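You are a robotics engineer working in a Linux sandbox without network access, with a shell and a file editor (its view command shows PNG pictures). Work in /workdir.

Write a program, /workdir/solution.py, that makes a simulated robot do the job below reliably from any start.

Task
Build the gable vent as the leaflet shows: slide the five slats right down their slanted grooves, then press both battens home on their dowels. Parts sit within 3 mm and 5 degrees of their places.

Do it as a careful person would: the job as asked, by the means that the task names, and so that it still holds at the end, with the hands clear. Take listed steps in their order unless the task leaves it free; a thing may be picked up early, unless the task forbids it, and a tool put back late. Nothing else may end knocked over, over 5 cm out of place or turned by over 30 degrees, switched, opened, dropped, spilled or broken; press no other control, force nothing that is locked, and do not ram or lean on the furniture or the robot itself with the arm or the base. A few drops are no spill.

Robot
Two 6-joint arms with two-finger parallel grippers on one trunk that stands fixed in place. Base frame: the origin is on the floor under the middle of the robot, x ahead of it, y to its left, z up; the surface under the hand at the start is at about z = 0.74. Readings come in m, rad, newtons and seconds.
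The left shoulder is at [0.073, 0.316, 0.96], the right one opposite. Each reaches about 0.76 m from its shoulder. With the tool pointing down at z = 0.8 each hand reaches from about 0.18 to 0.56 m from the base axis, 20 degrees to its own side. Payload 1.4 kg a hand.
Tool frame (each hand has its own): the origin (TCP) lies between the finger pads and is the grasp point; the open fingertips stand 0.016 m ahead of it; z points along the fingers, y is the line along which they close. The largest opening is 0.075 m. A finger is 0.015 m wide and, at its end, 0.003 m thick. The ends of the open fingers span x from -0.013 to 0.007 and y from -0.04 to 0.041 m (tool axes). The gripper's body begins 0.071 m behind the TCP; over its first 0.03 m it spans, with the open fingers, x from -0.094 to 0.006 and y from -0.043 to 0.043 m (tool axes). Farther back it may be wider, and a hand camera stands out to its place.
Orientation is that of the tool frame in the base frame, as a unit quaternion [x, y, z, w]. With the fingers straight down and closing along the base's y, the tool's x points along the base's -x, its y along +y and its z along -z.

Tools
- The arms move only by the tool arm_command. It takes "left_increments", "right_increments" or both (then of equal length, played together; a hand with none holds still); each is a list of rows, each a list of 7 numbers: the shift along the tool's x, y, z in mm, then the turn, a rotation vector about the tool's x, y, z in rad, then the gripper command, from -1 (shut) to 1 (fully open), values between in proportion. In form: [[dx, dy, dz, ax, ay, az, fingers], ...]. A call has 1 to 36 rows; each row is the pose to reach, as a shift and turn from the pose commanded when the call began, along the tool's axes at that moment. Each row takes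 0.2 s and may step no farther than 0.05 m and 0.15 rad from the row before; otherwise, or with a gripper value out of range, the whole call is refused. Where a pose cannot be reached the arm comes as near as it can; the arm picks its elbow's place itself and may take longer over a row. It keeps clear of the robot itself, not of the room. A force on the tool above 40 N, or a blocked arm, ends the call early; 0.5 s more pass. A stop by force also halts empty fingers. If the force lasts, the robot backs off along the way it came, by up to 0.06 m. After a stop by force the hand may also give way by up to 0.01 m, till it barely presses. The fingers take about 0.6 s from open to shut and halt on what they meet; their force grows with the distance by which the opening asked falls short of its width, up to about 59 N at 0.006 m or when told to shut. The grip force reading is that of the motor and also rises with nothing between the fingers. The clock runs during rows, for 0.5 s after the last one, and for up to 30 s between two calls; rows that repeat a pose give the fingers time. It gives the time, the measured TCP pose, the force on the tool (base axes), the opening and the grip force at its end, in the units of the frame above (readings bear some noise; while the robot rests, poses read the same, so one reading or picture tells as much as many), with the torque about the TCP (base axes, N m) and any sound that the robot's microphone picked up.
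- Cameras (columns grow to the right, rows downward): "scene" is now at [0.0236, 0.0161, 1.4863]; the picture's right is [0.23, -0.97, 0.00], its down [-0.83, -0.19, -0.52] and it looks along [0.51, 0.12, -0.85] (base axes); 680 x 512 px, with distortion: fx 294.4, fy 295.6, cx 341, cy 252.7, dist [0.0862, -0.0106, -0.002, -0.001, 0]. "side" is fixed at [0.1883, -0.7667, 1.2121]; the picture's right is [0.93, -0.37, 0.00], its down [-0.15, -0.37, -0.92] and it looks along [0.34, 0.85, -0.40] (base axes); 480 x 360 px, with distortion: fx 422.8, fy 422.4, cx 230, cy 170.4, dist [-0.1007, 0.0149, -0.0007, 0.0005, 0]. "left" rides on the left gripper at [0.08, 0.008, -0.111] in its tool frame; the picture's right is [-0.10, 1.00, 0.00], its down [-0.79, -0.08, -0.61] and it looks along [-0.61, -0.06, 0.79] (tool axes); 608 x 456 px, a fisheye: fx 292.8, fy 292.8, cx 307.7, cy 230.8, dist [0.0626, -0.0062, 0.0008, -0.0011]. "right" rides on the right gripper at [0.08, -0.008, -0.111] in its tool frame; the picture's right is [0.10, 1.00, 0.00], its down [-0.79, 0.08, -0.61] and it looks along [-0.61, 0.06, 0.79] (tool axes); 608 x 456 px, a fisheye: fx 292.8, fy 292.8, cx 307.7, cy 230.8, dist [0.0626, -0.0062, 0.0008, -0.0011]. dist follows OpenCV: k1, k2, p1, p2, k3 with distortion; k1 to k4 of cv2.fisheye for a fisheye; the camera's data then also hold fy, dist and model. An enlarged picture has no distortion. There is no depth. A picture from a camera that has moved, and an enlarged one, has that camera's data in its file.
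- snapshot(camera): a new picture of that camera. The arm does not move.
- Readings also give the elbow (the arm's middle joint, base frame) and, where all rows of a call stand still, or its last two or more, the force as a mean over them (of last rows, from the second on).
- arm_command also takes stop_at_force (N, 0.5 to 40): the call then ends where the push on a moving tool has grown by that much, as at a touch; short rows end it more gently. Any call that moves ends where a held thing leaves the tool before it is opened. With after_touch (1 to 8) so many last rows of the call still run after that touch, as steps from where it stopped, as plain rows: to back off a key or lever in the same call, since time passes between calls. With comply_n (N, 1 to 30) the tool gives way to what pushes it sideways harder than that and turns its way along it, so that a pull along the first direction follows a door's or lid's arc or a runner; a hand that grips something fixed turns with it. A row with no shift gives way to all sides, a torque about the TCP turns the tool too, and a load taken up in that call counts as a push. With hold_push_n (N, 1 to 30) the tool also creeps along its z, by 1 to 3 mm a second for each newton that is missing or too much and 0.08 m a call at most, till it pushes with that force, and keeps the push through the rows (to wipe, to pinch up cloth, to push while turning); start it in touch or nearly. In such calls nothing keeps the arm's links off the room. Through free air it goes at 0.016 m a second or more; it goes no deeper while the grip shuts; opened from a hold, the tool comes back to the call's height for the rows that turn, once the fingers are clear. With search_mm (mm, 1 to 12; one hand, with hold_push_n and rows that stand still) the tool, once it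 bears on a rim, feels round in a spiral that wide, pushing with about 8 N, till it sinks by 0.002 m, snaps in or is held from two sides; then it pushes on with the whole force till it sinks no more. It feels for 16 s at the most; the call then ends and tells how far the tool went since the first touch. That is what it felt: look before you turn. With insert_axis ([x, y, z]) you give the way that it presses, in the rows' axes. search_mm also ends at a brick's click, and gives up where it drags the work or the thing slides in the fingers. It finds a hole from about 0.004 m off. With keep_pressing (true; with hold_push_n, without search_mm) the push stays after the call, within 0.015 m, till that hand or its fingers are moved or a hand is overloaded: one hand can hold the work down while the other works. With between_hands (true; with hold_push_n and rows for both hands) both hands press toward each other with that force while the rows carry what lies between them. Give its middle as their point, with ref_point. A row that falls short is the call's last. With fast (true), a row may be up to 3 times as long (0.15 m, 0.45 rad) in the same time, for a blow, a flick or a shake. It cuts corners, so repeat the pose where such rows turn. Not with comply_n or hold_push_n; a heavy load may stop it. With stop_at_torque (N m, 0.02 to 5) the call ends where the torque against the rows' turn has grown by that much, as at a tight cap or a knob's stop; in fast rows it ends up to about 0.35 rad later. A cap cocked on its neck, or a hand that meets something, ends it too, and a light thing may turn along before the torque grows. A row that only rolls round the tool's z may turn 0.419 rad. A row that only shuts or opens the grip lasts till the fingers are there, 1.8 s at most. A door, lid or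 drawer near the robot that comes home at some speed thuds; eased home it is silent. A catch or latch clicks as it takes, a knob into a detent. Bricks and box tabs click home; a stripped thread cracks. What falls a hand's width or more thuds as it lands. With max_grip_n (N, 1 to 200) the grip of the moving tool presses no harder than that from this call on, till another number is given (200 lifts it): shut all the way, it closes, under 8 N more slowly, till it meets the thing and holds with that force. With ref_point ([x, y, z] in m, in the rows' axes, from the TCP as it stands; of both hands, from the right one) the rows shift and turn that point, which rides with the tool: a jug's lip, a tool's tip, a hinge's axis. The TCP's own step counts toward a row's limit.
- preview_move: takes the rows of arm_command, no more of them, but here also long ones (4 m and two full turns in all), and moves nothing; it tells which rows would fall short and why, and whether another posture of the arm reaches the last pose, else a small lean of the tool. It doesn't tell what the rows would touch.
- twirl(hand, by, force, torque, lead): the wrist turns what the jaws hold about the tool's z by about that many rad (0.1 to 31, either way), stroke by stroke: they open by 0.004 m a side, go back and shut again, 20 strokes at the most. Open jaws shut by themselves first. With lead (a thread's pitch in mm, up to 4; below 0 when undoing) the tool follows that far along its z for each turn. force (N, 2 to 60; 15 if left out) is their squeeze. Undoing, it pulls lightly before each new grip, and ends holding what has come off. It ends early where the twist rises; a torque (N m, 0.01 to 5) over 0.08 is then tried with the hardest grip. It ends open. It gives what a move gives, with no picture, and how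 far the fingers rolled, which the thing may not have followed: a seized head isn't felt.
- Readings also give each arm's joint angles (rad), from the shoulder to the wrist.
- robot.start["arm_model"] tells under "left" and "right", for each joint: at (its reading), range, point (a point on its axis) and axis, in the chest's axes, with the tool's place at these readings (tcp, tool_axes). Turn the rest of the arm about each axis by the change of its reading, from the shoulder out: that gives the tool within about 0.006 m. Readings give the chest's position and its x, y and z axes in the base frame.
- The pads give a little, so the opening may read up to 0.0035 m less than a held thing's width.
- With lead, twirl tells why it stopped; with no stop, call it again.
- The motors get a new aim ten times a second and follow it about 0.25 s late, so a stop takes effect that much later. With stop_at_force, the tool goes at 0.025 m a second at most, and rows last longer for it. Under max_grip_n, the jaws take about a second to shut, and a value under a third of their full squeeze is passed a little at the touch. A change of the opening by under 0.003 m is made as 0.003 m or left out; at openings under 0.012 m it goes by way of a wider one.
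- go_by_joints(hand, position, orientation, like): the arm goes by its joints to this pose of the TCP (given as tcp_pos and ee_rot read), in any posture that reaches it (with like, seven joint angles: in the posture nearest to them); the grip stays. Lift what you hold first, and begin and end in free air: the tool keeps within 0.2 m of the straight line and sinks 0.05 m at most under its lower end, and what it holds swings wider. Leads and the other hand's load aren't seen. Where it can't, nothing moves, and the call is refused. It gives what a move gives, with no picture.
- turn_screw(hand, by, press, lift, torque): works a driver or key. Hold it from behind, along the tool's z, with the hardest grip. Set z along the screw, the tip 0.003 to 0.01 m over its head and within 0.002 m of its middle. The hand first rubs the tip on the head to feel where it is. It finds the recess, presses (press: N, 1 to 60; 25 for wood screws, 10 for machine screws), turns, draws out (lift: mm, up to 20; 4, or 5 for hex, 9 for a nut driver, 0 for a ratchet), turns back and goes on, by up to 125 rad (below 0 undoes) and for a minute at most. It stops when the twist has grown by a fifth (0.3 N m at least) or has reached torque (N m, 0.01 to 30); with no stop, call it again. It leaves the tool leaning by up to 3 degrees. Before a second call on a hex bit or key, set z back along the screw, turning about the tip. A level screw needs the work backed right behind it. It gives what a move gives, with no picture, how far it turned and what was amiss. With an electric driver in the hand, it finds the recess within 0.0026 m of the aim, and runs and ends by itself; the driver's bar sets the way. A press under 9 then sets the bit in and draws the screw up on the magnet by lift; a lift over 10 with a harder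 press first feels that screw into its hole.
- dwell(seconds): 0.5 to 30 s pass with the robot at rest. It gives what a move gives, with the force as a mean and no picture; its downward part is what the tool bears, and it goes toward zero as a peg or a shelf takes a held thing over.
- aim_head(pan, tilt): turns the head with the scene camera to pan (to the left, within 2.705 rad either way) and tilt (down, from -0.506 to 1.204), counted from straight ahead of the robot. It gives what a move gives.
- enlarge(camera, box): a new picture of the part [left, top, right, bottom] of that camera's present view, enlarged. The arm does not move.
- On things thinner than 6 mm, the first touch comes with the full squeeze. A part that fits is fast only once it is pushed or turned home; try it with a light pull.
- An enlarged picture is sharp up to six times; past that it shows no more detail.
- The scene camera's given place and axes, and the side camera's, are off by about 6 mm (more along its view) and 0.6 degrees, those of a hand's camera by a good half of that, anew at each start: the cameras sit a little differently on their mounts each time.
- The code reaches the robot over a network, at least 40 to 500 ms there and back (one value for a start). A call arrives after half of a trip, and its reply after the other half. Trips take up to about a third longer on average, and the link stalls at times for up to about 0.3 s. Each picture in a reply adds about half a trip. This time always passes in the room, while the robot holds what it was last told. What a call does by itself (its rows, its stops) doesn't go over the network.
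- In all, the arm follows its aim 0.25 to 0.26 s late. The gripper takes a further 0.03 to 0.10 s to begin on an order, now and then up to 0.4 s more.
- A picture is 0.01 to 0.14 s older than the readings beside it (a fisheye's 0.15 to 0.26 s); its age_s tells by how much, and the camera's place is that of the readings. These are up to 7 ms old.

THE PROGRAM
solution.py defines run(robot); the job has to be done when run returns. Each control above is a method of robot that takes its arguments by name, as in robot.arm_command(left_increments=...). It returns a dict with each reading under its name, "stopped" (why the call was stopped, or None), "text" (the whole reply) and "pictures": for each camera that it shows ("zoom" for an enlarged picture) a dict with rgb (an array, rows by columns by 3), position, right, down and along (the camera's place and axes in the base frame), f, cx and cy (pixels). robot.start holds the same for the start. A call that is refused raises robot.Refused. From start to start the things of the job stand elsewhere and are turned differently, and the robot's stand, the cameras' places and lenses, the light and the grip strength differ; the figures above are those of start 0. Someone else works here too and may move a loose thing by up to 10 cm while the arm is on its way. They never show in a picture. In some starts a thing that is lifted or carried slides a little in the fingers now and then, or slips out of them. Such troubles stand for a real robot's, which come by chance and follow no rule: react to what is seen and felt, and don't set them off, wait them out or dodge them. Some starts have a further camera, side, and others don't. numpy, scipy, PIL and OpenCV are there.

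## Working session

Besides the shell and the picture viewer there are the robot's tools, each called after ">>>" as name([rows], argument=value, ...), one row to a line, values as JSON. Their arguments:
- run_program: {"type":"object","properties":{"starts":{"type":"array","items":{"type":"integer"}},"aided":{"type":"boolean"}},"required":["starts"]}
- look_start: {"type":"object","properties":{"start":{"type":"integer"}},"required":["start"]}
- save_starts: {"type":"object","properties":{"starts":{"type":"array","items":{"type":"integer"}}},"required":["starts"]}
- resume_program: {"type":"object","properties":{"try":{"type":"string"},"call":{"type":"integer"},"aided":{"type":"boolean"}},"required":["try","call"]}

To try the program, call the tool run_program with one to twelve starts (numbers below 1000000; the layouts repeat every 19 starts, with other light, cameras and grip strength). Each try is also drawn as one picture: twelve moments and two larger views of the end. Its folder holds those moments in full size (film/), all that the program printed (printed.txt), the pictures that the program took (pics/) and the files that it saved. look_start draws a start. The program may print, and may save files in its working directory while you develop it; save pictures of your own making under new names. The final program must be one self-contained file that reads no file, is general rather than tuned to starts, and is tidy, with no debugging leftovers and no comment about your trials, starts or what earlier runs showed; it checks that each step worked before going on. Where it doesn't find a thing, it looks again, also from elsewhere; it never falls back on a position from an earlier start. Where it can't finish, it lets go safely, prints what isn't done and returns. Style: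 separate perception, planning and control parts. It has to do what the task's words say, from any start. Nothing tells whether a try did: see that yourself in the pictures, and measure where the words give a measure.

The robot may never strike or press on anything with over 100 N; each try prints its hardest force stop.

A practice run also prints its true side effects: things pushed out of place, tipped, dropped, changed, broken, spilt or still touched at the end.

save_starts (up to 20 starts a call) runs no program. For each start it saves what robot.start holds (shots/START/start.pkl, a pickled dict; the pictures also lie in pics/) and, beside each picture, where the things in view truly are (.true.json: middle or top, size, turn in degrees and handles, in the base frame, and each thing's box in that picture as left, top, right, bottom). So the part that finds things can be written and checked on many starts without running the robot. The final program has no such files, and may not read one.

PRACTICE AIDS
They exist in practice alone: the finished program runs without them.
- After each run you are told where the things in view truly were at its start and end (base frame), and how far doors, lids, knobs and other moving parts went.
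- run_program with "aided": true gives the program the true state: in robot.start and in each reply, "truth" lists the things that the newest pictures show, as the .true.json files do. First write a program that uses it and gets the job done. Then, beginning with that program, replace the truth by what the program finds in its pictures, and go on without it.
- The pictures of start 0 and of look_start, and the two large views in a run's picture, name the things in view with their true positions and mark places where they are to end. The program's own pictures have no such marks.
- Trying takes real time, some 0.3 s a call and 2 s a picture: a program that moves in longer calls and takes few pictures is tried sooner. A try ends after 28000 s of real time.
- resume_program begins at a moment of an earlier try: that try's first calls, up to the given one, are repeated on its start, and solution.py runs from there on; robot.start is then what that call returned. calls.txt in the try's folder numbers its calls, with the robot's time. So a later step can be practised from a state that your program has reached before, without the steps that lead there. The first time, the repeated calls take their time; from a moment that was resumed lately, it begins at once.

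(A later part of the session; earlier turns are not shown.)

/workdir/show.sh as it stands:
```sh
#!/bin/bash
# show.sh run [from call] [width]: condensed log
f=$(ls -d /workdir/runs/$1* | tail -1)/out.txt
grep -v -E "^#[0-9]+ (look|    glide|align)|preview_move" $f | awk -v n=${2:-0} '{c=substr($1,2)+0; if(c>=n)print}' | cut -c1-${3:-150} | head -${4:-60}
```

```bash
cd /workdir && cat src/i_skills.py
```

```text
# =============================================================================
# Control: taking, carrying and fitting the parts
# =============================================================================

FINGERTIP = 17 * MM
PRESSES = (20, 28, 35)   # newtons, tried in turn until a batten snaps home
ON_THE_DOWELS = DOWEL_HEIGHT - 3 * MM   # an end that is lower than this has its dowel in its hole


def ends(part, seat, half_length):
    """Where the two ends of a part lie from their places in a seat, in the seat's axes."""
    offsets = np.array([(half_length, 0, 0), (-half_length, 0, 0)])
    local = inverse(seat) @ part.pose
    return apply(local, offsets * np.sign(local[0, 0])) - offsets


class Skills:
    """The single steps of the job. Each one checks its result and raises Setback if that isn't right."""

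    def __init__(self, rig, bench, space):
        self.rig, self.bench, self.space = rig, bench, space

    def go(self, arm, target):
        path = self.space.route(arm, target)
        if path is None:
            self.step_aside(self.rig.other(arm))
            path = self.space.route(arm, target)
        if path is None:
            raise Setback(f'the {arm.side} arm finds no free way')
        arm.travel(path)

    def step_aside(self, arm):
        path = self.space.route(arm, self.space.aside(arm))
        if path is not None and apart(arm.pose, self.space.aside(arm))[0] > 0.03:
            arm.travel(path)

    def withdraw(self, arm):
        """Draws a hand that is down among the parts back along its fingers."""
        depth = THINGS_TOP + 30 * MM - arm.pose[2, 3]
        if depth > 0:
            arm.glide(self.space.above(arm, arm.pose @ shift(z=-min(depth, 40 * MM)), max(depth - 30 * MM, 0)), lead=arm.free_lead)

    def look_from(self, arm, spot, toward, distance=0.27, **wishes):
        """Takes a hand camera to where it sees a spot well. Returns whether there was such a place."""
        for target in itertools.islice(self.space.viewpoints(arm, spot, toward, distance, **wishes), 4):
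            path = self.space.route(arm, target)
            if path is not None:
                arm.travel(path)
                return True
        return False

    def sights(self, spots):
        """What a camera should see to tell where some spots lie on the frame."""
        corners = box_corners((-0.12, -0.14, 5 * MM), (0.12, 0.14, 5 * MM))[::2]
        rim = np.vstack([corners, (corners + corners[[1, 3, 0, 2]]) / 2])
        return [(spot, 0.35) for spot in spots] + [(point, 0.12) for point in apply(self.bench.frame.pose, rim)]

    def observe(self, worker, tools, spots, toward):
        """Brings a hand to the first of the tool poses at which it is to work, and the other one's camera to watch."""
        observer, work = self.rig.other(worker), worker.calibration.joints(np.array(tools))
        self.go(worker, tools[0])
        keep_clear = [(estimate.pose, solid) for joints in work for estimate, solid in worker.solids(joints)]
        keep_clear += self.space.partner(observer)[len(worker.solids()):]
        if not any(self.look_from(observer, spots.mean(0), toward, landmarks=self.sights(spots), keep_clear=keep_clear, berth=berth)
                   and worker.may_follow(work) for berth in (45 * MM, 80 * MM)):
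            self.step_aside(observer)
        self.bench.inspect(self.rig.arms, self.bench.frame, [(worker.load, SLID)] if worker.load else [])

    def grip(self, arm, part, hold, width, loose=()):
        """Puts the open fingers round a resting part and shuts them."""
        root = part.base or part
        arm.opening = width + PLAY
        self.go(arm, self.space.above(arm, part.pose @ hold, 60 * MM))
        self.bench.inspect([arm], root, [(root, NUDGED)])
        arm.glide(part.pose @ hold @ shift(z=-30 * MM), part.pose @ hold @ shift(z=-6 * MM))
        self.bench.inspect([arm], root, loose)
        if apart(arm.pose, part.pose @ hold @ shift(z=-6 * MM))[0] > 11 * MM:
            raise Setback(f'something is in the way of the {arm.side} hand')
        arm.settle(part.pose @ hold, within=1.8 * MM)
        arm.close()
        if not width - 8 * MM < arm.gap < width + 3 * MM or arm.gap < 4 * MM:
            arm.open(width + PLAY)
            raise Setback(f'the {arm.side} hand missed its grip')

    def take(self, arm, part, hold, size, rise, loose=()):
        """Takes a slat or a batten and lifts it."""
        self.grip(arm, part, hold, size[1], loose)
        tool = inverse(part.pose) @ arm.pose
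        end = EITHER_END[int(tool[1, 1] < 0)]
        x, _, z = apply(end, tool[:3, 3])
        fingers = (end @ tool)[:3, 2]
        self.bench.take_up(arm, part, end @ shift(x, 0, z) @ turn('y', np.arctan2(-fingers[0], -fingers[2])) @ FINGERS_DOWN)
        lifted = shift(z=30 * MM) @ arm.pose
        arm.glide(lifted, self.space.above(arm, lifted, rise - 30 * MM))

    def set_down(self, arm, base, local):
        """Stands the held part on the bench or in the rack."""
        part, width = arm.load, arm.gap
        place = local if base is None else base.pose @ local
        self.go(arm, self.space.above(arm, place @ inverse(part.local), 70 * MM))
        self.bench.look([arm], [(part, IN_HAND)])
        arm.settle(shift(z=35 * MM) @ place @ inverse(part.local))
        rest = arm.lead
        arm.glide(shift(z=-3 * MM) @ place @ inverse(part.local), pace=0.15)
        if part.pose[2, 3] > place[2, 3] + 12 * MM:
            raise Setback('the part does not go down where it is to stand')
        arm.follow([arm.joints], lead=rest)
        self.bench.put_down(arm, base, local)
        arm.open(width + PLAY)
        self.withdraw(arm)

    def slide_rack(self, slat, hold, distance):
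        """Slides the rack along its length by a slat that stands in it. Returns how far it has gone."""
        arm, rack = self.rig.left, self.bench.rack
        self.grip(arm, slat, hold, SLAT_SIZE[1], [(slat, IN_SLOT)])
        start, grip, rest = rack.pose, inverse(rack.pose) @ arm.pose, arm.lead
        goal = start @ shift(y=distance + 5 * MM * np.sign(distance)) @ grip
        arm.glide(goal, pace=0.25)
        arm.settle(goal, within=4 * MM, tries=2)
        arm.glide(arm.pose @ inverse(grip) @ shift(y=-5 * MM * np.sign(distance)) @ grip, lead=rest)
        rack.local = start @ shift(y=(inverse(start) @ arm.pose)[1, 3] - grip[1, 3])
        arm.open(SLAT_SIZE[1] + PLAY)
        self.withdraw(arm)
        self.bench.inspect([arm], rack, [(rack, on_bench(6 * MM, 2 * DEG))], again=False)
        return (inverse(start) @ rack.pose)[1, 3]

    def move_frame(self, arm, hold, way):
        """Takes the frame by a wall and lifts or slides it along the given poses."""
        frame = self.bench.frame
        self.step_aside(self.rig.other(arm))
        self.grip(arm, frame, hold, WALL)
        rest = arm.lead
        self.bench.take_up(arm, frame, inverse(frame.pose) @ arm.pose)
        try:
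            if way[0][2, 3] > FRAME_TOP:
                arm.glide(way[0] @ hold, pace=0.25)
                arm.settle(way[0] @ hold, within=4 * MM, tries=3)
            arm.glide(*(place @ hold for place in way[1:]), pace=0.4)
            arm.settle(way[-1] @ hold, within=4 * MM, tries=2)
            note('carried', frame); truths('frame')
        finally:
            if not arm.has_dropped():
                arm.glide(flat(*frame.pose[:2, 3], FRAME_TOP, yaw_of(frame.pose)) @ hold, pace=0.2, lead=rest)
                self.bench.put_down(arm, None, flat(*frame.pose[:2, 3], FRAME_TOP, yaw_of(frame.pose)))
                arm.open(WALL + PLAY)
        self.withdraw(arm)
        self.bench.inspect([arm], frame, [(frame, on_bench(8 * MM, 3 * DEG))], again=False)

    def align(self, worker, seat, pose_in_seat, within):
        """Brings the held part to a pose in a seat of the frame, by sight of both hand cameras."""
        part, frame = worker.load, self.bench.frame
        for _ in range(4):
            worker.settle(frame.pose @ seat @ pose_in_seat @ inverse(part.local), within)
            if self.bench.belies(self.bench.inspect(self.rig.arms, frame, [(part, IN_HAND)]), part, 0.58):
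                raise Setback('the held part is not to be made out')
            miss = ends(part, frame.pose @ seat @ pose_in_seat, 0.12)
            note('align', (miss / MM).ravel())
            if np.abs(miss * (1, 1, 0.6)).max() < 1.4 * within:
                return
        if np.abs(miss).max() > 5 * MM:
            raise Setback(f'the {worker.side} hand does not come to rest where it should')

    def insert_slat(self, groove, end):
        """Slides the held slat down its grooves. One end goes in first and shows the other its way."""
        arm, frame, seat = self.rig.left, self.bench.frame, slat_seat(groove)
        slat = arm.load

        def tool(in_seat):
            return frame.pose @ seat @ in_seat @ end @ inverse(slat.local)

        release = release_height(groove, end @ inverse(slat.local))
        side = np.sign(apply(inverse(frame.pose), self.rig.right.model.base)[0])
        mouths = apply(frame.pose @ seat, [(x, 4 * MM, 50 * MM) for x in (-0.11, 0.11)])
        first, *entry = (slat_entry(side, *stage) for stage in SLAT_ENTRY)
        self.observe(arm, [tool(shift(z=POISED)), tool(first), tool(shift(z=release))], mouths,
                     frame.pose[:3, :3] @ (0.5 * side, 0.45, 1))
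        self.align(arm, seat, first @ end, 1.1 * MM)
        rest = arm.lead
        arm.glide(*map(tool, entry), pace=0.12)
        self.bench.inspect(self.rig.arms, frame, [(slat, IN_HAND)])
        places = ends(slat, frame.pose @ seat, SLAT_SIZE[0] / 2)
        note('entered', (places / MM).ravel())
        if np.any(np.abs(places) > np.array([7, 5, 64]) * MM):
            arm.glide(tool(shift(z=POISED)), pace=0.25, lead=rest)
            raise Setback('the slat did not find its grooves')
        arm.glide(tool(shift(z=release)), pace=0.2)
        self.bench.put_down(arm, frame, seat)
        arm.open(SLAT_RELEASE_OPENING)
        arm.glide(arm.pose @ shift(z=-60 * MM))

    def heights(self, part, seat, half_length, spread):
        """How far the ends of a fitted part stand over its seat. The part stays noted at its seat."""
        frame, noted = self.bench.frame, part.local
        for arm in (None, *self.rig.arms):
            if arm is not None:
                spots = apply(frame.pose @ seat, [(x, 0, 20 * MM) for x in (-half_length, half_length)])
                self.step_aside(self.rig.other(arm))
                self.look_from(arm, spots.mean(0), unit(arm.model.base - spots.mean(0)) * 0.6 + AXES[2],
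                               landmarks=self.sights(spots))
            scene = self.bench.inspect(self.rig.arms, frame, [(part, spread)])
            seen, places = self.bench.bears_out(scene, [part], least=0.5), ends(part, frame.pose @ seat, half_length)
            note('heights', places[:, 2] / MM, *scene.support([part]))
            part.local = noted
            if seen:
                return places[:, 2]
        raise Setback('a fitted part is not to be seen in its seat')

    def poke(self, arm, spot, way, forces, holds):
        """Pushes on a spot of the frame's parts with shut fingertips; both it and the way are in the frame's axes."""
        frame, snaps = self.bench.frame, self.rig.snaps
        tools = shift(*spot) @ holds @ shift(z=-FINGERTIP)
        tool = cheapest(tools, self.space.strain(arm, frame.pose @ tools) + 0.1 * np.arange(len(tools)))

        def touching(depth):
            return frame.pose @ shift(*(depth * way)) @ tool

        arm.opening = 0.0
        self.observe(arm, [shift(z=40 * MM) @ touching(-15 * MM), touching(0)], apply(frame.pose, [spot]), AXES[2])
        arm.settle(touching(-15 * MM))
        self.bench.inspect(self.rig.arms, frame)
        rest = arm.lead
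        arm.glide(touching(-15 * MM), touching(6 * MM), pace=0.15)
        for force in forces:
            if self.rig.snaps == snaps:
                arm.press(force * frame.pose[:3, :3] @ way, rest)
        arm.glide(touching(-30 * MM), lead=rest)
        self.withdraw(arm)

    def push_slat(self, groove, heights):
        """Pushes a slat that has stuck down its grooves, nearer to its higher end."""
        seat = slat_seat(groove)
        spot = apply(seat, (np.clip(8 * (heights[0] - heights[1]), -0.06, 0.06), 0, SLAT_SIZE[2] / 2 + heights.mean()))
        leans = turn('x', np.array([15, 0, 25]) * DEG)[:, None] @ EITHER_END @ FINGERS_DOWN
        self.poke(self.rig.left, spot, -seat[:3, 2], (10, 10), leans.reshape(-1, 4, 4))

    def push_batten(self, stile, heights):
        """Presses on a batten that is not yet home, by its higher end."""
        end = int(heights[1] > heights[0])
        spot = apply(batten_seat(stile), ((0.11, -0.11)[end], 0, BATTEN_SIZE[2] / 2 + heights[end]))
        leans = turn('z', np.arange(0, 360, 45) * DEG) @ turn('y', np.array([0, 12, -12]) * DEG)[:, None] @ FINGERS_DOWN
        leans = leans.reshape(-1, 4, 4)
        arm = min(self.rig.arms, key=lambda a: self.space.strain(a, self.bench.frame.pose @ shift(*spot) @ leans).min())
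        self.poke(arm, spot, -AXES[2], PRESSES, leans)

    def seek_dowels(self, arm, seat, places, width):
        """Sweeps those ends of the held batten that still stand on top of their dowels to and fro, keeping the push."""
        high, start, targets = places[:, 2] > ON_THE_DOWELS, inverse(seat) @ arm.pose, []
        pattern = ((0, 1), (0, -1), (0, 0)) + ((0.6, 0), (0.6, 1), (-0.6, 1), (-0.6, -1), (0.6, -1), (0, 0)) * bool(high.all())
        for along, across in np.array(pattern) * width:
            moves = high * (across * -np.sign(places[high, 1].mean()) - places[:, 1])
            targets.append(seat @ shift(along - high.all() * places[:, 0].mean(), moves.mean())
                           @ turn('z', (moves[0] - moves[1]) / (2 * DOWEL_Y)) @ start)
        arm.glide(*targets, pace=0.08)

    def place_batten(self, stile, end):
        """Sets the held batten on its dowels and presses it down."""
        arm, frame, seat = self.rig.right, self.bench.frame, batten_seat(stile)
        batten = arm.load

        def tool(height):
            return frame.pose @ seat @ shift(z=height) @ end @ inverse(batten.local)

        holes = apply(frame.pose @ seat, [(x, 0, 30 * MM) for x in (-DOWEL_Y, DOWEL_Y)])
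        outward = unit((self.rig.left.model.base - holes.mean(0)) * (1, 1, 0))
        self.observe(arm, [tool(45 * MM), tool(0), tool(-25 * MM)], holes, 0.6 * outward + AXES[2])
        self.align(arm, seat, shift(z=DOWEL_HEIGHT + 5 * MM) @ end, 0.8 * MM)
        rest, snaps = arm.lead, self.rig.snaps
        arm.glide(tool(-10 * MM), pace=0.1)
        for sweep in (6 * MM, 10 * MM, None):
            self.bench.inspect(self.rig.arms, frame, [(batten, IN_HAND)])
            places = ends(batten, frame.pose @ seat, DOWEL_Y)
            note('entered', (places / MM).ravel()); truths('batten')
            if places[:, 2].max() < ON_THE_DOWELS and np.abs(places[:, :2]).max() < 4 * MM:
                break
            if sweep is None or np.abs(places[:, :2]).max() > 9 * MM:
                arm.glide(tool(30 * MM), pace=0.25, lead=rest)
                raise Setback('the batten did not find its dowels')
            self.seek_dowels(arm, frame.pose @ seat, places, sweep)
        for force in PRESSES:
            if self.rig.snaps == snaps:
                arm.press(-force * AXES[2], rest)
        arm.follow([arm.joints], lead=rest)
        self.bench.put_down(arm, frame, seat)
        arm.open(BATTEN_SIZE[1] + 16 * MM)
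        self.withdraw(arm)
```

```bash
cd /workdir && cat src/j_job.py src/zdev.py
```

```text
# =============================================================================
# The job
# =============================================================================

class Job:
    """Keeps track of what is left to do and picks the next step from the state of things."""

    PATIENCE = 28   # steps, good or bad, that one part may take
    REMEDIES = {3: 'move the frame', 5: 'take a new hold', 7: 'move the frame'}   # by the number of setbacks in a row

    def __init__(self, robot):
        self.rig = Rig(robot)
        self.bench = Bench(self.rig)
        self.space = Space(self.bench)
        self.planner = Planner(self.space)
        self.skills = Skills(self.rig, self.bench, self.space)
        self.home = []        # the parts that have been seen to sit right
        self.snaps_then = 0   # snaps heard up to the last of them
        self.steps = 0        # steps taken since then
        self.rack_shift = 0.0
        self.calibrated, self.upset = False, False
        self.trouble, self.remedy = 'no step made headway', None

    def prepare(self):
        for arm in self.rig.arms:
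            arm.travel([arm.calibration.joints(self.space.aside(arm))])
        self.bench.aim_head()
        self.bench.survey()
        self.bench.measure_front()
        note('front', self.bench.front, self.bench.found); truths('frame', 'rack', 'batten')

    def search(self):
        """Looks for what is missing with the hand cameras, from place to place over the bench."""
        bench = self.bench
        for y in (0.1, 0.4, -0.1, -0.4):
            arm = self.rig.left if y > 0 else self.rig.right
            self.skills.look_from(arm, np.array([bench.front + 0.22, y, BENCH_Z]), (-0.6, 0, 1), 0.38)
            pictures = bench.look([arm], learn=False).pictures
            for root in bench.missing():
                bench.find(root, pictures, also=[] if bench.found else [arm.hand])
            self.skills.step_aside(arm)
            if not bench.missing():
                return
        raise Setback('not all parts are to be found')

    def calibrate(self):
        """Lets each hand camera see the parts from a few places, which shows how its arm truly stands."""
        bench = self.bench
        for arm, things in ((self.rig.left, [bench.frame, bench.rack]), (self.rig.right, [bench.frame, bench.battens[0]])):
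            for thing in things:
                self.skills.look_from(arm, thing.pose[:3, 3], unit(arm.model.base - thing.pose[:3, 3]) * 0.7 + AXES[2], 0.33)
                if not bench.find(thing, bench.look([arm]).pictures, 0.13):
                    raise Setback('a thing is not where it was')
        self.calibrated = True

    def step(self):
        if self.bench.front is None:
            return self.prepare()
        if self.upset:
            return self.recover()
        if self.bench.missing():
            return self.search()
        if not self.calibrated:
            return self.calibrate()
        remedy, self.remedy = self.remedy, None
        free = [arm for arm in self.rig.arms if arm.load is None]
        grooves, stiles = self.bench.empty_grooves(), self.bench.empty_stiles()
        for part, seat in self.bench.fitted().items():
            if part not in self.home:
                return self.check_slat(part, seat) if part.shape is SLAT else self.check_batten(part, seat)
        if remedy == 'take a new hold' and len(free) < 2:
            return self.park_loads()
        move = self.planner.frame_move(free, grooves, stiles, thrifty=self.rack_shift == 0 and len(free) == 2,
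                                       elsewhere=remedy == 'move the frame')
        if move is not None:
            self.skills.move_frame(*move)
            note('frame', self.bench.frame); truths('frame')
        elif grooves:
            self.fit_slat(grooves[0]) if self.rig.left.load else self.fetch_slat(grooves[0])
        else:
            batten, stile = self.planner.next_batten(stiles)
            self.fit_batten(stile) if self.rig.right.load else self.fetch_batten(batten, stile)

    def slide_rack(self, distance):
        self.rack_shift += self.skills.slide_rack(*self.planner.rack_handle(distance), distance)
        note('rack', distance, self.rack_shift, self.bench.rack); truths('rack')

    def fetch_slat(self, groove):
        """Takes the farthest slat, drawing the rack nearer if need be. The last slat serves to push the rack back."""
        *others, slat = self.bench.racked()
        pull = self.planner.rack_pull(groove) if others else self.rack_shift * (self.rack_shift < -25 * MM)
        if pull:
            return self.slide_rack(-pull)
        hold = cheapest(*self.planner.slat_holds(slat.pose, groove))
        note('take slat', md(to_vector(hold)))
        self.skills.take(self.rig.left, slat, hold, SLAT_SIZE, 95 * MM, [(slat, IN_SLOT)])

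    def fit_slat(self, groove):
        self.skills.insert_slat(groove, cheapest(EITHER_END, self.planner.slat_fitting(self.bench.frame.pose[None], groove)[0, 0]))

    def check_slat(self, slat, groove):
        measure = functools.partial(self.skills.heights, slat, slat_seat(groove), SLAT_SIZE[0] / 2, IN_GROOVE)
        heights = measure()
        seated(groove)
        if heights.max() > 2.8 * MM:
            self.skills.push_slat(groove, heights)
            if measure().max() > 4 * MM:
                raise Setback('a slat sticks in its grooves')
        self.tick_off(slat)

    def fetch_batten(self, batten, stile):
        hold = self.planner.batten_hold(batten, stile)
        note('take batten', md(to_vector(hold)))
        self.skills.take(self.rig.right, batten, hold, BATTEN_SIZE, 100 * MM)

    def fit_batten(self, stile):
        self.skills.place_batten(stile, cheapest(EITHER_END, self.planner.batten_fitting(self.bench.frame.pose[None], stile)[0, 0]))

    def check_batten(self, batten, stile):
        heights = self.skills.heights(batten, batten_seat(stile), DOWEL_Y, ON_DOWELS)
        truths('batten')
        if heights.max() < (3.5 if self.rig.snaps > self.snaps_then else 1.0) * MM:
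            self.tick_off(batten)
        else:
            self.skills.push_batten(stile, heights)

    def tick_off(self, part):
        self.home.append(part)
        self.snaps_then, self.steps, self.space.setbacks = self.rig.snaps, 0, 0

    def park_loads(self):
        for arm in self.rig.arms:
            if arm.load is not None:
                self.skills.set_down(arm, *self.planner.parking(arm))

    def stand_clear(self):
        for arm in sorted(self.rig.arms, key=lambda arm: -arm.pose[2, 3]):
            if arm.has_dropped():
                self.bench.lose(arm)
            if arm.load is None and arm.opening < arm.gap - 3 * MM:
                arm.open(arm.gap + 18 * MM)
            self.skills.withdraw(arm)
            self.skills.step_aside(arm)

    def recover(self):
        self.stand_clear()
        self.bench.survey()
        self.upset = False

    def tidy_up(self):
        """Leaves nothing in the hands, the rack in its place and the hands clear."""
        self.stand_clear()
        self.park_loads()
        if self.rack_shift < -25 * MM and self.bench.racked():
            self.slide_rack(-self.rack_shift)
        self.stand_clear()

    def attempt(self, action):
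        """Returns whether the action worked. If not, the next step is to get the hands clear and take stock."""
        try:
            action()
        except Exception as trouble:
            note('SETBACK', trouble); traced(trouble)
            self.space.setbacks += 1
            self.upset, self.remedy, self.trouble = True, self.REMEDIES.get(self.space.setbacks), trouble
            return False
        return True

    def left_to_do(self):
        """How many slats and how many battens are not known to be home."""
        return [sum(part not in self.home for part in parts) for parts in (self.bench.slats, self.bench.battens)]

    def do(self):
        while any(self.left_to_do()) and self.steps < self.PATIENCE:
            self.steps += 1
            self.attempt(self.step)
        if any(self.left_to_do()):
            print('Not done: {} of the slats and {} of the battens are not home ({}).'.format(*self.left_to_do(), self.trouble))
        if not any(self.attempt(self.tidy_up) for _ in range(3)):
            print(f'Not done: clearing the hands ({self.trouble}).')


def run(robot):
    Job(robot).do()

# ---- development only
import pickle,time as _time
_f=open('out.txt','w');_n=[0];_B=[None];_T=[{}]
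np.set_printoptions(precision=1,suppress=True,linewidth=200,sign=' ')
def _name(b):
    B=_B[0]
    if b is B.frame: return 'frame'
    if b is B.rack: return 'rack'
    if b in B.slats: return 'slat%d'%B.slats.index(b)
    if b in B.battens: return 'batten%d'%B.battens.index(b)
    return 'est'
def md(v): return np.r_[v[:3]*1000,v[3:]/DEG]
def _fmt(a):
    if isinstance(a,Body): return _name(a)+'@'+_fmt(a.pose)
    if isinstance(a,np.ndarray) and a.shape==(4,4): return '(%.0f,%.0f,%.0f|%.1f)'%(*(a[:3,3]*1000),yaw_of(a)/DEG)
    if isinstance(a,(float,np.floating)): return '%.3g'%a
    if isinstance(a,(list,tuple)): return '['+' '.join(map(_fmt,a))+']'
    return str(a)
def note(*a): _f.write('#%d '%_n[0]+' '.join(map(_fmt,a))+'\n');_f.flush()
def overlay(scene,pic,S=1.5):
    im=cv2.resize(np.clip(pic.rgb[...,::-1],0,255).astype('u1'),None,fx=S,fy=S,interpolation=cv2.INTER_CUBIC)
    for o in scene.outlines(None,[pic]):
        o.measure(2)
        for p,a in zip(o.pixels,o.agreement()):
            cv2.circle(im,tuple((((p+.5)*S-.5)*16).astype(int)),12,(0,255,0) if a>.5 else (255,0,255),-1,cv2.LINE_AA,4)
    return im
def watch(scene,arms,placed,estimates):
    B=_B[0]
    s=' '.join('%s:%s'%(_name(e),'/'.join('%.2f(%d)'%scene.support(B.riders(e),[p]) for p in scene.pictures)) for e in estimates if B.riders(e))
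    note('look',*['%s%s%s'%(a.side[0],'' if a in placed else '?',md(to_vector(inverse(a.hand.prior)@a.pose))) for a in arms],s)
    ims=[overlay(scene,p) for p in scene.pictures];H=min(i.shape[0] for i in ims)
    cv2.imwrite('look%03d.jpg'%_n[0],np.hstack([i[:H] for i in ims]),[cv2.IMWRITE_JPEG_QUALITY,88])
_call=Rig.call
def _logged(self,control,**k):
    r=_call(self,control,**k);_n[0]+=1
    if 'truth' in r: _T[0]=r['truth']
    heard=[l for l in r['text'].split('\n') if 'heard' in l or 'short' in l]
    if control=='preview_move' and not heard: return r
    if r.get('stopped') or heard: note('  !',control,r.get('stopped'),*heard)
    if 'hold_push_n' in k: note('  press',r['text'].split('time_s')[0][:600].replace('\n',' '),r['right_ft_force'],r['left_ft_force'])
    return r
Rig.call=_logged
_init=Bench.__init__
def _init2(self,rig): _B[0]=self;_init(self,rig)
Bench.__init__=_init2
def truths(*names):
    for t in _T[0]:
        if any(n in t['name'] for n in names): note('   truth',t['name'],str(t['centre']),t['yaw'],t['tilt'])
def seated(k):
    fr=[t for t in _T[0] if t['name']=='vent frame']
    if not fr: return
    F=flat(*fr[0]['centre'][:2],FRAME_TOP,fr[0]['yaw']*DEG)@slat_seat(k)
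    c=[(apply(inverse(F),t['centre'])*1000,t['tilt']) for t in _T[0] if t['name']=='cedar slat']
    if c: note('   truth seat',*min(c,key=lambda x:np.linalg.norm(x[0])))
_recover=Job.recover
def _recover2(self,*a,**k):
    r=self.rig.robot;self.rig.robot=None;w=self.bench.wide_view;self.bench.wide_view=None
    class P(pickle._Pickler):
        def persistent_id(s,o): return ('cls',o.__name__) if isinstance(o,type) and o.__name__ in globals() and globals()[o.__name__] is o and o.__module__==Job.__module__ else None
    try: P(open('state%03d.pkl'%_n[0],'wb'),2).dump(self)
    except Exception as e: note('pickle failed',e)
    self.rig.robot=r;self.bench.wide_view=w
    return _recover(self,*a,**k)
Job.recover=_recover2
_watch=watch
def watch(scene,arms,placed,estimates):
    _watch(scene,arms,placed,estimates)
    B=_B[0]
    with open('scenes.pkl','ab') as f:
        pickle.dump(dict(n=_n[0],cams=[(a.side,p.camera.pose,a.pose,a.reading,a.gap) for a,p in zip(arms,scene.pictures)],
          bodies=[(_name(b),b.pose,None if b.base is None else 'hand' if B.is_held(b) else _name(b.base)) for b in scene.bodies],
          screens=[(e.pose,s.corners) for e,s in scene.pictures[0].screens]),f)
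def traced(e):
    if not isinstance(e,Setback):
        import traceback;note('Traceback',''.join(traceback.format_exception(e))[-1500:])
```

```bash
cd /workdir && cat src/c_vision.py
```

```text
# =============================================================================
# Perception: fitting the parts' edges to pictures
# =============================================================================

DIRECTIONS = 16


class Estimate:
    """A pose with its uncertainty: spreads of shift and turn along its own axes, 0 where it is known.
    It may ride on another estimate, its base; `local` is then given in the axes of that one."""

    def __init__(self, local, spread=(0,) * 6, base=None):
        self.base, self.local = base, local.copy()
        self.loosen(spread)

    @property
    def pose(self):
        return self.local if self.base is None else self.base.pose @ self.local

    def loosen(self, spread):
        self.prior, self.spread = self.local.copy(), np.array(spread, float)
        self.free, self.doubt = np.flatnonzero(self.spread), self.spread
        return self

    def attach(self, base):
        """Rides on another base from now on, without moving."""
        self.local, self.base = self.pose if base is None else inverse(base.pose) @ self.pose, base
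        return self.loosen(self.spread)

    def rides_on(self, other):
        return self is other or (self.base is not None and self.base.rides_on(other))

    def deviation(self):
        return to_vector(inverse(self.prior) @ self.local)[self.free] / self.spread[self.free]

    def nudge(self, steps):
        vector = np.zeros(6)
        vector[self.free] = steps * self.spread[self.free]
        self.local = self.local @ from_vector(vector)

    def motion(self, points):
        """How points that ride on this pose move for one spread of each free direction: N x 3 x free."""
        place = self.pose
        axes, arms = place[:3, :3].T, points - place[:3, 3]
        columns = [np.broadcast_to(axes[i], points.shape) if i < 3 else np.cross(axes[i - 3], arms) for i in self.free]
        return np.stack(columns, -1) * self.spread[self.free]


def spreads(distance, angle):
    return (distance,) * 3 + (angle,) * 3


def on_bench(distance, angle):
    return distance, distance, 0, 0, 0, angle


class Body(Estimate):
    def __init__(self, shape, local, spread=(0,) * 6, base=None):
        super().__init__(local, spread, base)
        self.shape = shape


def smoothstep(value, low, high):
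    return np.clip((value - low) / (high - low), 0, 1)


def woodiness(rgb):
    """0 to 1 for each pixel: warmer than the picture's greys, or burnt out."""
    red, blue = rgb[..., 0], rgb[..., 2]
    warmth = (red - blue) / (red + blue + 12)
    lit = warmth[(red + blue > 120) & (red < 250)]
    neutral = np.clip(np.percentile(lit, 15), -0.2, 0.2) if lit.size > 500 else 0.0
    return np.maximum(smoothstep(warmth - neutral, 0.10, 0.26), smoothstep(red, 246, 253))


def darkness(rgb):
    return 1 - smoothstep(rgb.max(-1), 70, 130)


def reported_place(data):
    return pose(Rotation.from_matrix(np.c_[data['right'], data['down'], data['along']]).as_matrix(), data['position'])


class Picture:
    """One picture with its lens. `screens` are (estimate, solid) pairs of the robot that may block the view."""

    def __init__(self, data, camera, screens=(), matter=woodiness):
        self.camera, self.screens = camera, list(screens)
        self.focal = np.array([data['f'], data.get('fy', data['f'])])
        self.centre = np.array([data['cx'], data['cy']])
        self.model, self.dist = data.get('model'), data.get('dist')
        self.rgb = cv2.GaussianBlur(np.asarray(data['rgb'], np.float32), (0, 0), 0.6)
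        self.size = np.array(self.rgb.shape[1::-1])
        self.planes = np.dstack([self.rgb, matter(self.rgb)])
        self._maps = {}

    def project(self, points):
        """Pixels of points given in the camera's axes."""
        x, y, z = np.moveaxis(points, -1, 0)
        if self.model == 'fisheye':
            radius = np.maximum(np.hypot(x, y), 1e-9)
            angle = np.minimum(np.arctan2(radius, z), 1.5)
            scale = angle * np.polyval([*self.dist[3::-1], 1], angle ** 2) / radius
            return np.stack([x * scale, y * scale], -1) * self.focal + self.centre
        x, y = x / np.maximum(z, 1e-3), y / np.maximum(z, 1e-3)
        if self.model is not None:
            k1, k2, p1, p2, k3 = self.dist
            r2 = np.minimum(x * x + y * y, 4.0)
            scale = 1 + r2 * (k1 + r2 * (k2 + r2 * k3))
            x, y = (x * scale + 2 * p1 * x * y + p2 * (r2 + 2 * x * x),
                    y * scale + p1 * (r2 + 2 * y * y) + 2 * p2 * x * y)
        return np.stack([x, y], -1) * self.focal + self.centre

    def pixels(self, points):
        return self.project(apply(inverse(self.camera.pose), points))

    def shows(self, pixels, border=5):
        inside = np.all((pixels > border) & (pixels < self.size - 1 - border), -1)
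        if self.model == 'fisheye':
            inside &= np.linalg.norm(pixels - self.centre, axis=-1) < 1.1 * self.focal[0]
        return inside

    def sample(self, pixels):
        pixels = pixels.astype(np.float32)
        return cv2.remap(self.planes, pixels[..., 0], pixels[..., 1], cv2.INTER_LINEAR, borderMode=cv2.BORDER_REPLICATE)

    def edge_maps(self, blur):
        """For each direction, how well a wooden edge that faces that way is seen within about `blur` pixels."""
        if 0 not in self._maps:
            self._maps[0] = direction_maps(self.planes)
        if blur not in self._maps:
            self._maps[blur] = widened(self._maps[0], blur)
        return self._maps[blur]


def edge_strength(inner, outer, further_in, further_out):
    """0 to 1: a step in colour with wood on its inner side and something else, or darker wood, outside."""
    step = outer[..., :3] - inner[..., :3]
    contrast = np.sqrt((step ** 2).sum(-1)) / ((inner[..., 0] + outer[..., 0]) / 2 + 50)
    toward_brighter_wood = further_out[..., 3] * (step[..., 0] > 0)
    return contrast ** 2 / (contrast ** 2 + 0.16 ** 2) * (0.1 + 0.9 * further_in[..., 3]) * (1 - 0.45 * toward_brighter_wood)


def direction_maps(planes):
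    """For each direction, the strength of straight edges that face that way, at half the size."""
    small = cv2.resize(planes, None, fx=0.5, fy=0.5, interpolation=cv2.INTER_AREA)

    def moved(image, angle, across, along=0.0):
        offset = turn('z', angle)[:2, :2] @ (across, along)
        return cv2.warpAffine(image, np.c_[np.eye(2), -offset], small.shape[1::-1], borderMode=cv2.BORDER_REPLICATE)

    maps = []
    for angle in np.arange(DIRECTIONS) * 2 * np.pi / DIRECTIONS:
        inner, outer = moved(small, angle, -1), moved(small, angle, 1)
        strength = edge_strength(inner, outer, inner, outer)
        maps.append(np.minimum(np.minimum(moved(strength, angle, 0, -2), moved(strength, angle, 0, 2)), strength))
    return np.array(maps)


def widened(maps, blur):
    reach = 2 * int(blur / 4) + 1
    disc = cv2.getStructuringElement(cv2.MORPH_ELLIPSE, (reach, reach))
    return np.array([cv2.GaussianBlur(cv2.dilate(layer, disc), (0, 0), blur / 3) for layer in maps])


def direction_index(vectors):
    return np.round(np.arctan2(vectors[:, 1], vectors[:, 0]) / (2 * np.pi) * DIRECTIONS).astype(int) % DIRECTIONS


class Outline:
    """The edges of one body that one picture should show."""

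    def __init__(self, picture, body, bodies):
        self.picture, self.body = picture, body
        eye = picture.camera.pose[:3, 3]
        samples = body.shape.samples
        points = apply(body.pose, samples[:, :3])
        tangent, face1, face2 = (samples[:, i:i + 3] @ body.pose[:3, :3].T for i in (3, 6, 9))
        sight = unit(points - eye)
        facing1, facing2 = -(face1 * sight).sum(1), -(face2 * sight).sum(1)
        crease = (facing1 > 0.04) & (facing2 > 0.04)
        lighter = np.maximum(face1[:, 2], 0) - np.maximum(face2[:, 2], 0)
        keep = np.where(crease, np.abs(lighter) > 0.4, np.maximum(facing1, facing2) > 0.04)
        # On a bevel the edge is seen at the outer border of a silhouette and near the dark border of a crease.
        on_face2 = np.where(crease, np.where(lighter > 0, 0.75, 0.25), (facing1 > facing2) == (facing1 + facing2 > 0))
        on_face2 = on_face2[:, None]
        points = points - samples[:, 12:13] * (on_face2 * face1 + (1 - on_face2) * face2)
        outward = np.where(crease[:, None], (face2 - face1) * np.sign(lighter)[:, None], face1 + face2)
        pixels = picture.pixels(points)
        keep &= picture.shows(pixels) & ((points - eye) @ picture.camera.pose[:3, 2] > 0.02)
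        keep &= np.abs((tangent * sight).sum(1)) < 0.97
        index = np.flatnonzero(keep)
        blockers = [(b.pose, s, -1.5 * MM if b is body else -0.3 * MM) for b in bodies for s in b.shape.solids]
        blockers += [(e.pose, s, 2 * MM) for e, s in picture.screens]
        for place, solid, margin in blockers if len(index) else ():
            back = inverse(place)
            index = index[~solid.hides(apply(back, eye), apply(back, points[index]), margin)]
        self.points, self.pixels = points[index], pixels[index]
        # Points of one edge share their errors, so a long edge counts for less than its length.
        edge = samples[index, 14].astype(int)
        self.trust = samples[index, 13] / np.sqrt(np.bincount(edge)[edge])
        self.lens = np.stack([picture.pixels(self.points + 0.1 * MM * axis) - self.pixels for axis in AXES], -1) / (0.1 * MM)
        self.along = unit(np.einsum('nij,nj->ni', self.lens, tangent[index]))
        self.across = self.along[:, ::-1] * (1, -1)
        self.across *= np.where(np.einsum('ni,nij,nj->n', self.across, self.lens, outward[index]) < 0, -1, 1)[:, None]

    def flow(self, estimate):
        """Pixels moved for one spread of each free direction of an estimate: N x 2 x free."""
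        sign = int(self.body.rides_on(estimate)) - int(self.picture.camera.rides_on(estimate))
        return sign * self.lens @ estimate.motion(self.points)

    def measure(self, reach):
        """Finds the nearest good edge across each point: sets its `offset` in pixels and its `strength`."""
        steps = np.arange(-2 * reach - 5, 2 * reach + 6) / 2
        line = self.pixels[:, None] + steps[None, :, None] * self.across[:, None]
        profile = sum(self.picture.sample(line + side * self.along[:, None]) for side in (-1.5, 0, 1.5)) / 3
        strength = edge_strength(profile[:, 2:-6], profile[:, 6:-2], profile[:, :-8], profile[:, 8:])
        slope = np.linalg.norm(profile[:, 6:-2, :3] - profile[:, 2:-6, :3], axis=-1)
        before, at, after = slope[:, :-2], slope[:, 1:-1], slope[:, 2:]
        steps, strength = steps[5:-5], strength[:, 1:-1] * ((at >= before) & (at > after))
        best = np.argmax(strength * np.sqrt(at) * np.exp(-0.5 * (steps / (0.7 * reach)) ** 2), 1)
        pick = np.arange(len(best)), best
        curve = np.minimum(before[pick] - 2 * at[pick] + after[pick], -1e-6)
        self.offset = steps[best] + np.clip(0.25 * (before[pick] - after[pick]) / curve, -0.25, 0.25)
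        self.strength = strength[pick]
        return self

    def agreement(self):
        return smoothstep(self.strength, 0.08, 0.4) * np.exp(-0.5 * (self.offset / 1.2) ** 2)


class Scene:
    """Pictures and bodies whose poses are estimated together."""

    def __init__(self, pictures, bodies):
        self.pictures, self.bodies = list(pictures), list(bodies)

    def outlines(self, bodies=None, pictures=None):
        found = [Outline(picture, body, self.bodies) for picture in pictures or self.pictures
                 for body in bodies or self.bodies if len(body.shape.samples)]
        return [outline for outline in found if len(outline.points)]

    def support(self, bodies=None, pictures=None):
        """The share of the expected edges that the pictures bear out, and how much was expected."""
        outlines = [outline.measure(2) for outline in self.outlines(bodies, pictures)]
        expected = sum(outline.trust.sum() for outline in outlines)
        return sum(outline.trust @ outline.agreement() for outline in outlines) / max(expected, 1), expected

    def refine(self, estimates, bodies=None, pictures=None, reaches=(5, 4, 3, 2, 2)):
        """Robust least squares on the distances between expected and seen edges."""
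        estimates = [estimate for estimate in estimates if len(estimate.free)]
        bounds = np.cumsum([0] + [len(estimate.free) for estimate in estimates])
        for reach in reaches:
            outlines = [outline.measure(reach) for outline in self.outlines(bodies, pictures)]
            if not outlines or not estimates:
                return
            slopes = np.vstack([np.hstack([np.einsum('ni,nij->nj', o.across, o.flow(e)) for e in estimates])
                                for o in outlines])
            offsets = np.concatenate([o.offset for o in outlines])
            weights = 4 * np.concatenate([o.strength * o.trust for o in outlines])
            deviation = np.concatenate([estimate.deviation() for estimate in estimates])
            step = np.zeros(bounds[-1])
            for scale in (0.6 * reach, 0.4 * reach, 0.3 * reach):
                weighted = slopes.T * (weights / (1 + ((offsets - slopes @ step) / scale) ** 2))
                information = weighted @ slopes + np.eye(len(step))
                step = np.linalg.solve(information, weighted @ offsets - deviation)
            covariance = np.linalg.inv(information)
            for estimate, low, high in zip(estimates, bounds, bounds[1:]):
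                estimate.nudge(step[low:high])
                estimate.doubt = np.zeros(6)
                estimate.doubt[estimate.free] = np.sqrt(np.diag(covariance))[low:high] * estimate.spread[estimate.free]

    def search(self, estimate, bodies=None, pictures=None):
        """Seeks one estimate within its whole spread with a swarm of guesses, then refines the best of them."""
        random = np.random.default_rng(0)
        outlines = [outline for outline in self.outlines(bodies, pictures) if outline.flow(estimate).any()]
        if not outlines:
            return
        thin = max(1, sum(len(o.points) for o in outlines) // 250)
        pieces = [(o.picture, o.pixels[::thin], o.flow(estimate)[::thin], o.trust[::thin], direction_index(o.across[::thin]))
                  for o in outlines]
        total = sum(piece[3].sum() for piece in pieces)
        deviation = estimate.deviation()

        def merit(guesses, blur):
            result = -0.003 * ((guesses + deviation) ** 2).sum(1)
            for picture, pixels, flow, trust, direction in pieces:
                maps = picture.edge_maps(blur)
                moved = (pixels.ravel() + guesses @ flow.reshape(-1, flow.shape[2]).T).reshape(len(guesses), -1, 2)
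                cells = np.clip((moved / 2 + 0.25).astype(int), 0, np.array(maps.shape[:0:-1]) - 1)
                result = result + maps[direction, cells[..., 1], cells[..., 0]] @ trust / total
            return result

        flows = np.vstack([piece[2].reshape(-1, len(deviation)) for piece in pieces])
        metric = 2 * flows.T @ flows / len(flows)
        guesses = np.vstack([np.zeros(len(deviation)), random.normal(size=(3000, len(deviation))) * 1.2 - deviation])
        for blur, kept in ((12, 80), (12, 60), (6, 50), (6, 40), (6, 30), (3, 20), (3, 12), (3, 4)):
            ranked = guesses[np.argsort(-merit(guesses, blur))[:400]]
            leaders = distinct(ranked, metric, blur / 2 if kept > 4 else 3, kept)
            scatter = np.linalg.cholesky(np.linalg.inv(metric / (blur / 3) ** 2 + 2 * np.eye(len(metric))))
            offspring = np.repeat(leaders, 1600 // len(leaders), 0)
            guesses = np.vstack([leaders, offspring + random.normal(size=offspring.shape) @ scatter.T])
        start, results = estimate.local, []
        for leader in leaders:
            estimate.local = start
            estimate.nudge(leader)
            self.refine([estimate], bodies, pictures, reaches=(6, 4, 2))
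            results.append((self.support(bodies, pictures)[0] - 0.003 * (estimate.deviation() ** 2).sum(), estimate.local))
        estimate.local = max(results, key=lambda result: result[0])[1]

    def search_wider(self, estimate, spread, bodies, pictures):
        """Where the fit is poor, seeks an estimate once more with a wider spread. Returns whether that clearly helped."""
        share, start, usual = self.support(bodies, pictures)[0], estimate.local, estimate.spread
        if share < 0.76:
            estimate.spread = spread
            self.search(estimate, bodies, pictures)
            estimate.spread = usual
            if self.support(bodies, pictures)[0] < share + 0.09:
                estimate.local = start
        return estimate.local is not start

    def slide(self, body):
        """Tries a long body at other places along its length, which only its ends tell apart.
        Returns whether one of them is clearly better."""
        start, spread, results = body.local, body.spread, [(self.support([body])[0] + 0.09, body.local)]
        for offset in np.arange(-30, 31, 3) * MM:
            body.local = start @ shift(offset)
            self.refine([body.loosen(spread)], [body], reaches=(3, 2))
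            results.append((self.support([body])[0], body.local))
        body.local = max(results, key=lambda result: result[0])[1]
        body.loosen(spread)
        return body.local is not start


def distinct(ranked, metric, distance, count):
    """The first `count` of the ranked vectors that lie at least `distance` apart."""
    kept = []
    while len(ranked) and len(kept) < count:
        kept.append(ranked[0])
        gaps = ranked - ranked[0]
        ranked = ranked[np.einsum('ni,ij,nj->n', gaps, metric, gaps) > distance ** 2]
    return np.array(kept)


class PlanView:
    """The edges that pictures show in one level plane, as seen from straight above."""

    CELL = 2.5 * MM

    def __init__(self, pictures, height, low, high, known):
        self.low = np.array(low)
        xs, ys = (np.arange(a - self.CELL / 4, b, self.CELL / 2) for a, b in zip(low, high))
        grid = np.stack(np.meshgrid(xs[:len(xs) // 2 * 2], ys[:len(ys) // 2 * 2], [height]), -1)[:, :, 0]
        best, seen = 0.0, False
        for picture in pictures:
            pixels = picture.pixels(grid)
            visible = picture.shows(pixels[::2, ::2]) & ~self._explained(picture, pixels[::2, ::2], known)
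            best = np.maximum(best, direction_maps(picture.sample(pixels)) * visible)
            seen = seen | visible
        self.maps = widened(np.maximum(best, 0.15 * ~seen).astype(np.float32), 5)

    @staticmethod
    def _explained(picture, pixels, known):
        """Where the picture shows bodies that are known already."""
        covered = np.zeros(picture.size[::-1], np.uint8)
        for body in known:
            for solid in body.shape.solids:
                hull = picture.pixels(apply(body.pose, solid.rim))
                cv2.fillConvexPoly(covered, cv2.convexHull(np.clip(hull, -9999, 9999).astype(np.int32)), 1)
        pixels = pixels.astype(np.float32)
        return cv2.remap(cv2.dilate(covered, np.ones((3, 3))), pixels[..., 0], pixels[..., 1], cv2.INTER_NEAREST) > 0

    def matches(self, points, outward, count):
        """The best (x, y, yaw) for an outline that looks much the same after half a turn."""
        pad = int(np.hypot(*np.abs(points).max(0)) / self.CELL) + 2
        padded = np.pad(self.maps, ((0, 0), (pad, pad), (pad, pad)))
        rows, columns = self.maps.shape[1:]
        yaws = np.arange(0, 180, 3) * DEG
        scores = np.zeros((len(yaws), (rows + 1) // 2, (columns + 1) // 2), np.float32)
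        for score, rotation in zip(scores, turn('z', yaws)[:, :2, :2]):
            cells = np.round(points @ rotation.T / self.CELL).astype(int) + pad
            for (column, row), direction in zip(cells, direction_index(outward @ rotation.T)):
                score += padded[direction, row:row + rows:2, column:column + columns:2]
        found = []
        for _ in range(count):
            k, row, column = np.unravel_index(np.argmax(scores), scores.shape)
            found.append((*(self.low + 2 * self.CELL * np.array([column, row])), yaws[k]))
            scores[np.abs(wrap(yaws - yaws[k], np.pi)) < 10 * DEG, max(row - 3, 0):row + 4, max(column - 3, 0):column + 4] = 0
        return found


def top_outline(root, bodies):
    """The topmost level edges of bodies: their middle as a level pose, and their points and outward directions."""
    level = flat(*root.pose[:3, 3], yaw_of(root.pose))
    rows = []
    for body in bodies:
        place, samples = inverse(level) @ body.pose, body.shape.samples
        face1, face2 = (samples[:, i:i + 3] @ place[:3, :3].T for i in (6, 9))
        outward = np.where(face1[:, 2:] > 0.9, face2, face1)
        rows.append(np.c_[apply(place, samples[:, :3]), outward[:, :2]][np.maximum(face1[:, 2], face2[:, 2]) > 0.9])
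    rows = np.vstack(rows)
    rows = rows[np.abs(rows[:, 2] - np.percentile(rows[:, 2], 50, method='lower')) < 4 * MM]
    middle = (rows[:, :3].min(0) + rows[:, :3].max(0)) / 2
    rows = rows[np.linspace(0, len(rows) - 1, 90).astype(int)]
    return level @ shift(*middle), rows[:, :2] - middle[:2], rows[:, 3:]
```

```bash
cd /workdir && ./show.sh 025_start43 60 170 60; echo; ./show.sh 025_start47 330 170 40
```

```text
#62 INJECTED DROP 0
#62    truth cedar slat [0.33, 0.292, 0.787] -81 0
#62    truth cedar slat [0.384, 0.301, 0.787] -81 0
#62    truth cedar slat [0.439, 0.308, 0.787] -81 0
#62    truth cedar slat [0.493, 0.318, 0.787] -81 0
#62    truth cedar slat [0.547, 0.327, 0.787] -81 0
#62    truth slat rack [0.438, 0.309, 0.757] -81 0
#62 SETBACK injected
#71 survey rack@(436,309,787|-81.5) 0.891 263
#71 survey batten0@(557,-252,748|9.4) 0.953 85.8
#71 survey batten1@(573,-359,748|-0.5) 0.951 99.6
#71 survey frame@(492,-69,804|-79.5) 0.942 261
#71 find slat slat4@(545,326,787|-81.5) [0.58 0.98 0.1]
#71 take slat [   0.    0.   31.    0.  170.    0.]
#96 entered [  1.8   0.8  56.    1.8   1.2  54.8]
#101 heights [ 0.  -0.5] 0.932 32.2
#101 INJECTED STUCK
#101    truth seat [ 1.  -0.3  0.3] 45
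#101 SETBACK a step is out of reach
#111 survey rack@(437,309,787|-81.4) 0.874 263
#111 find rack@(437,309,787|-81.4) 0.874 [0.87 0.53 0.56 0.58 0.74]
#111 survey batten0@(557,-252,748|9.4) 0.951 85.8
#111 survey batten1@(573,-359,748|-0.5) 0.952 99.6
#111 survey frame@(493,-71,804|-79.7) 0.948 285
#113 heights [-1.3 -1.9] 0.958 40.8
#113    truth seat [ 1.  -0.3  0.3] 45
#113 take slat [   0.    0.   31.    0.  170.    0.]
#124 INJECTED DROP 0
#124    truth cedar slat [0.33, 0.292, 0.787] -81 0
#124    truth cedar slat [0.384, 0.301, 0.787] -81 0
#124    truth cedar slat [0.439, 0.308, 0.787] -81 0
#124    truth cedar slat [0.492, 0.318, 0.787] -81 0
#124    truth cedar slat [0.595, -0.051, 0.774] -79 45
#124    truth slat rack [0.438, 0.309, 0.757] -81 0
#124 SETBACK injected
#131 survey rack@(436,309,787|-81.7) 0.877 206
#131 find rack@(436,309,787|-81.7) 0.877 [0.88 0.83 0.58 0.44 0.49]
#131 survey batten0@(557,-253,748|9.5) 0.952 85.8
#131 survey batten1@(572,-359,748|-0.3) 0.951 99.6
#131 survey frame@(493,-70,804|-79.6) 0.949 285
#131 find slat slat3@(490,317,787|-81.6) [0.58 0.97 0.22 0.12]
#131 take slat [   0.    0.   31.    0.  170.    0.]
#157 entered [  1.5   1.   57.    1.5   1.1  57.5]
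#162 heights [-0.2  0.1] 0.94 30.7
#162    truth seat [ 1.3 -0.3  0.3] 45
#162 take slat [   0.    0.   31.    0.  170.    0.]
#189 INJECTED DROP 0
#189    truth cedar slat [0.33, 0.293, 0.787] -81 0
#189    truth cedar slat [0.385, 0.301, 0.787] -81 0
#189    truth cedar slat [0.472, -0.075, 0.805] -79 50
#189    truth cedar slat [0.55, -0.06, 0.774] -79 45
#189    truth cedar slat [0.596, -0.051, 0.774] -79 45
#189    truth slat rack [0.438, 0.309, 0.757] -81 0
#189 SETBACK injected
#199 survey rack@(436,309,787|-81.6) 0.97 138
#199 survey batten0@(557,-252,748|9.6) 0.952 85.8
#199 survey batten1@(572,-359,748|-0.3) 0.952 99.6
#199 survey frame@(493,-71,804|-79.7) 0.93 314
#199 find slat slat2@(501,-70,774|-79.7) [0.58 0.04 0.25 0.14 0.76]
#201 heights [ 37.7  20.2] 0.654 52.1

#333 survey rack@(531,252,787|-90.1) 0 0
#333 survey batten0@(568,-296,748|9.0) 0.968 95.7
#333 survey batten1@(530,-459,748|6.6) 0.958 99.6
#333 survey frame@(520,-54,804|-79.9) 0.961 343
#349 entered [-0.   0.1 52.3 -0.   0.8 52.7]
#354 heights [ 0.1  0.6] 0.956 24.9
#354 INJECTED STUCK
#354    truth seat [-0.6 -0.2  0.2] 45
#372 press [ 7.   1.2 -7.1] [-2.   2.9  0.4] 0
#374 press [ 7.   1.2 -7.1] [-3.4 -1.5  2.2] 0
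#379 heights [ 0.5 -0.5] 0.963 32.7
#379 take batten [-60.   0.  13.   0. 156.   0.]
#397 INJECTED DROP 0
#397    truth cedar batten [0.56, -0.301, 0.748] -81 0
#397    truth cedar batten [0.52, -0.463, 0.748] -84 0
#397 SETBACK injected
#404 survey rack@(531,252,787|-90.1) 0 0
#404 survey batten1@(530,-459,748|6.3) 0.958 99.6
#404 survey frame@(522,-55,804|-79.8) 0.961 371
#404 find batten0@(568,-296,748|9.1) 0.966 [0.97 0.66 0.6 0.58 0.52]
#404 take batten [-60.   0.  13.   0. 156.   0.]
#412   ! arm_command stopped in row 6 (right hand): the held thing left the tool; the commanded pose is now the measured one
#412 SETBACK the right hand has lost its load
#420 survey rack@(531,252,787|-90.1) 0 0
#420 survey batten1@(530,-459,748|6.2) 0.958 99.6
#420 survey frame@(522,-55,804|-79.8) 0.961 371
#420 find batten0@(564,-296,748|9.1) 0.965 [0.97 0.66 0.6 0.58 0.53]
#420 take batten [-60.   0.  13.   0. 156.   0.]
#444 entered [-0.1 -0.1  7.  -0.1 -0.6  4.7]
#444    truth cedar batten [0.495, 0.061, 0.818] -80 0
#444    truth cedar batten [0.52, -0.463, 0.748] -84 0
#449 shifted
#449 heights [ 7.   4.5] 0.864 75.7
#449    truth cedar batten [0.495, 0.061, 0.818] -80 0
#449    truth cedar batten [0.52, -0.463, 0.748] -84 0
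#449 SETBACK a step is out of reach
#458 survey rack@(531,252,787|-90.1) 0 0
#458 survey batten1@(530,-459,748|6.2) 0.959 99.6
#458 survey frame@(522,-53,804|-80.1) 0.882 353
#460 heights [ 5.1  4.4] 0.875 83.3
```

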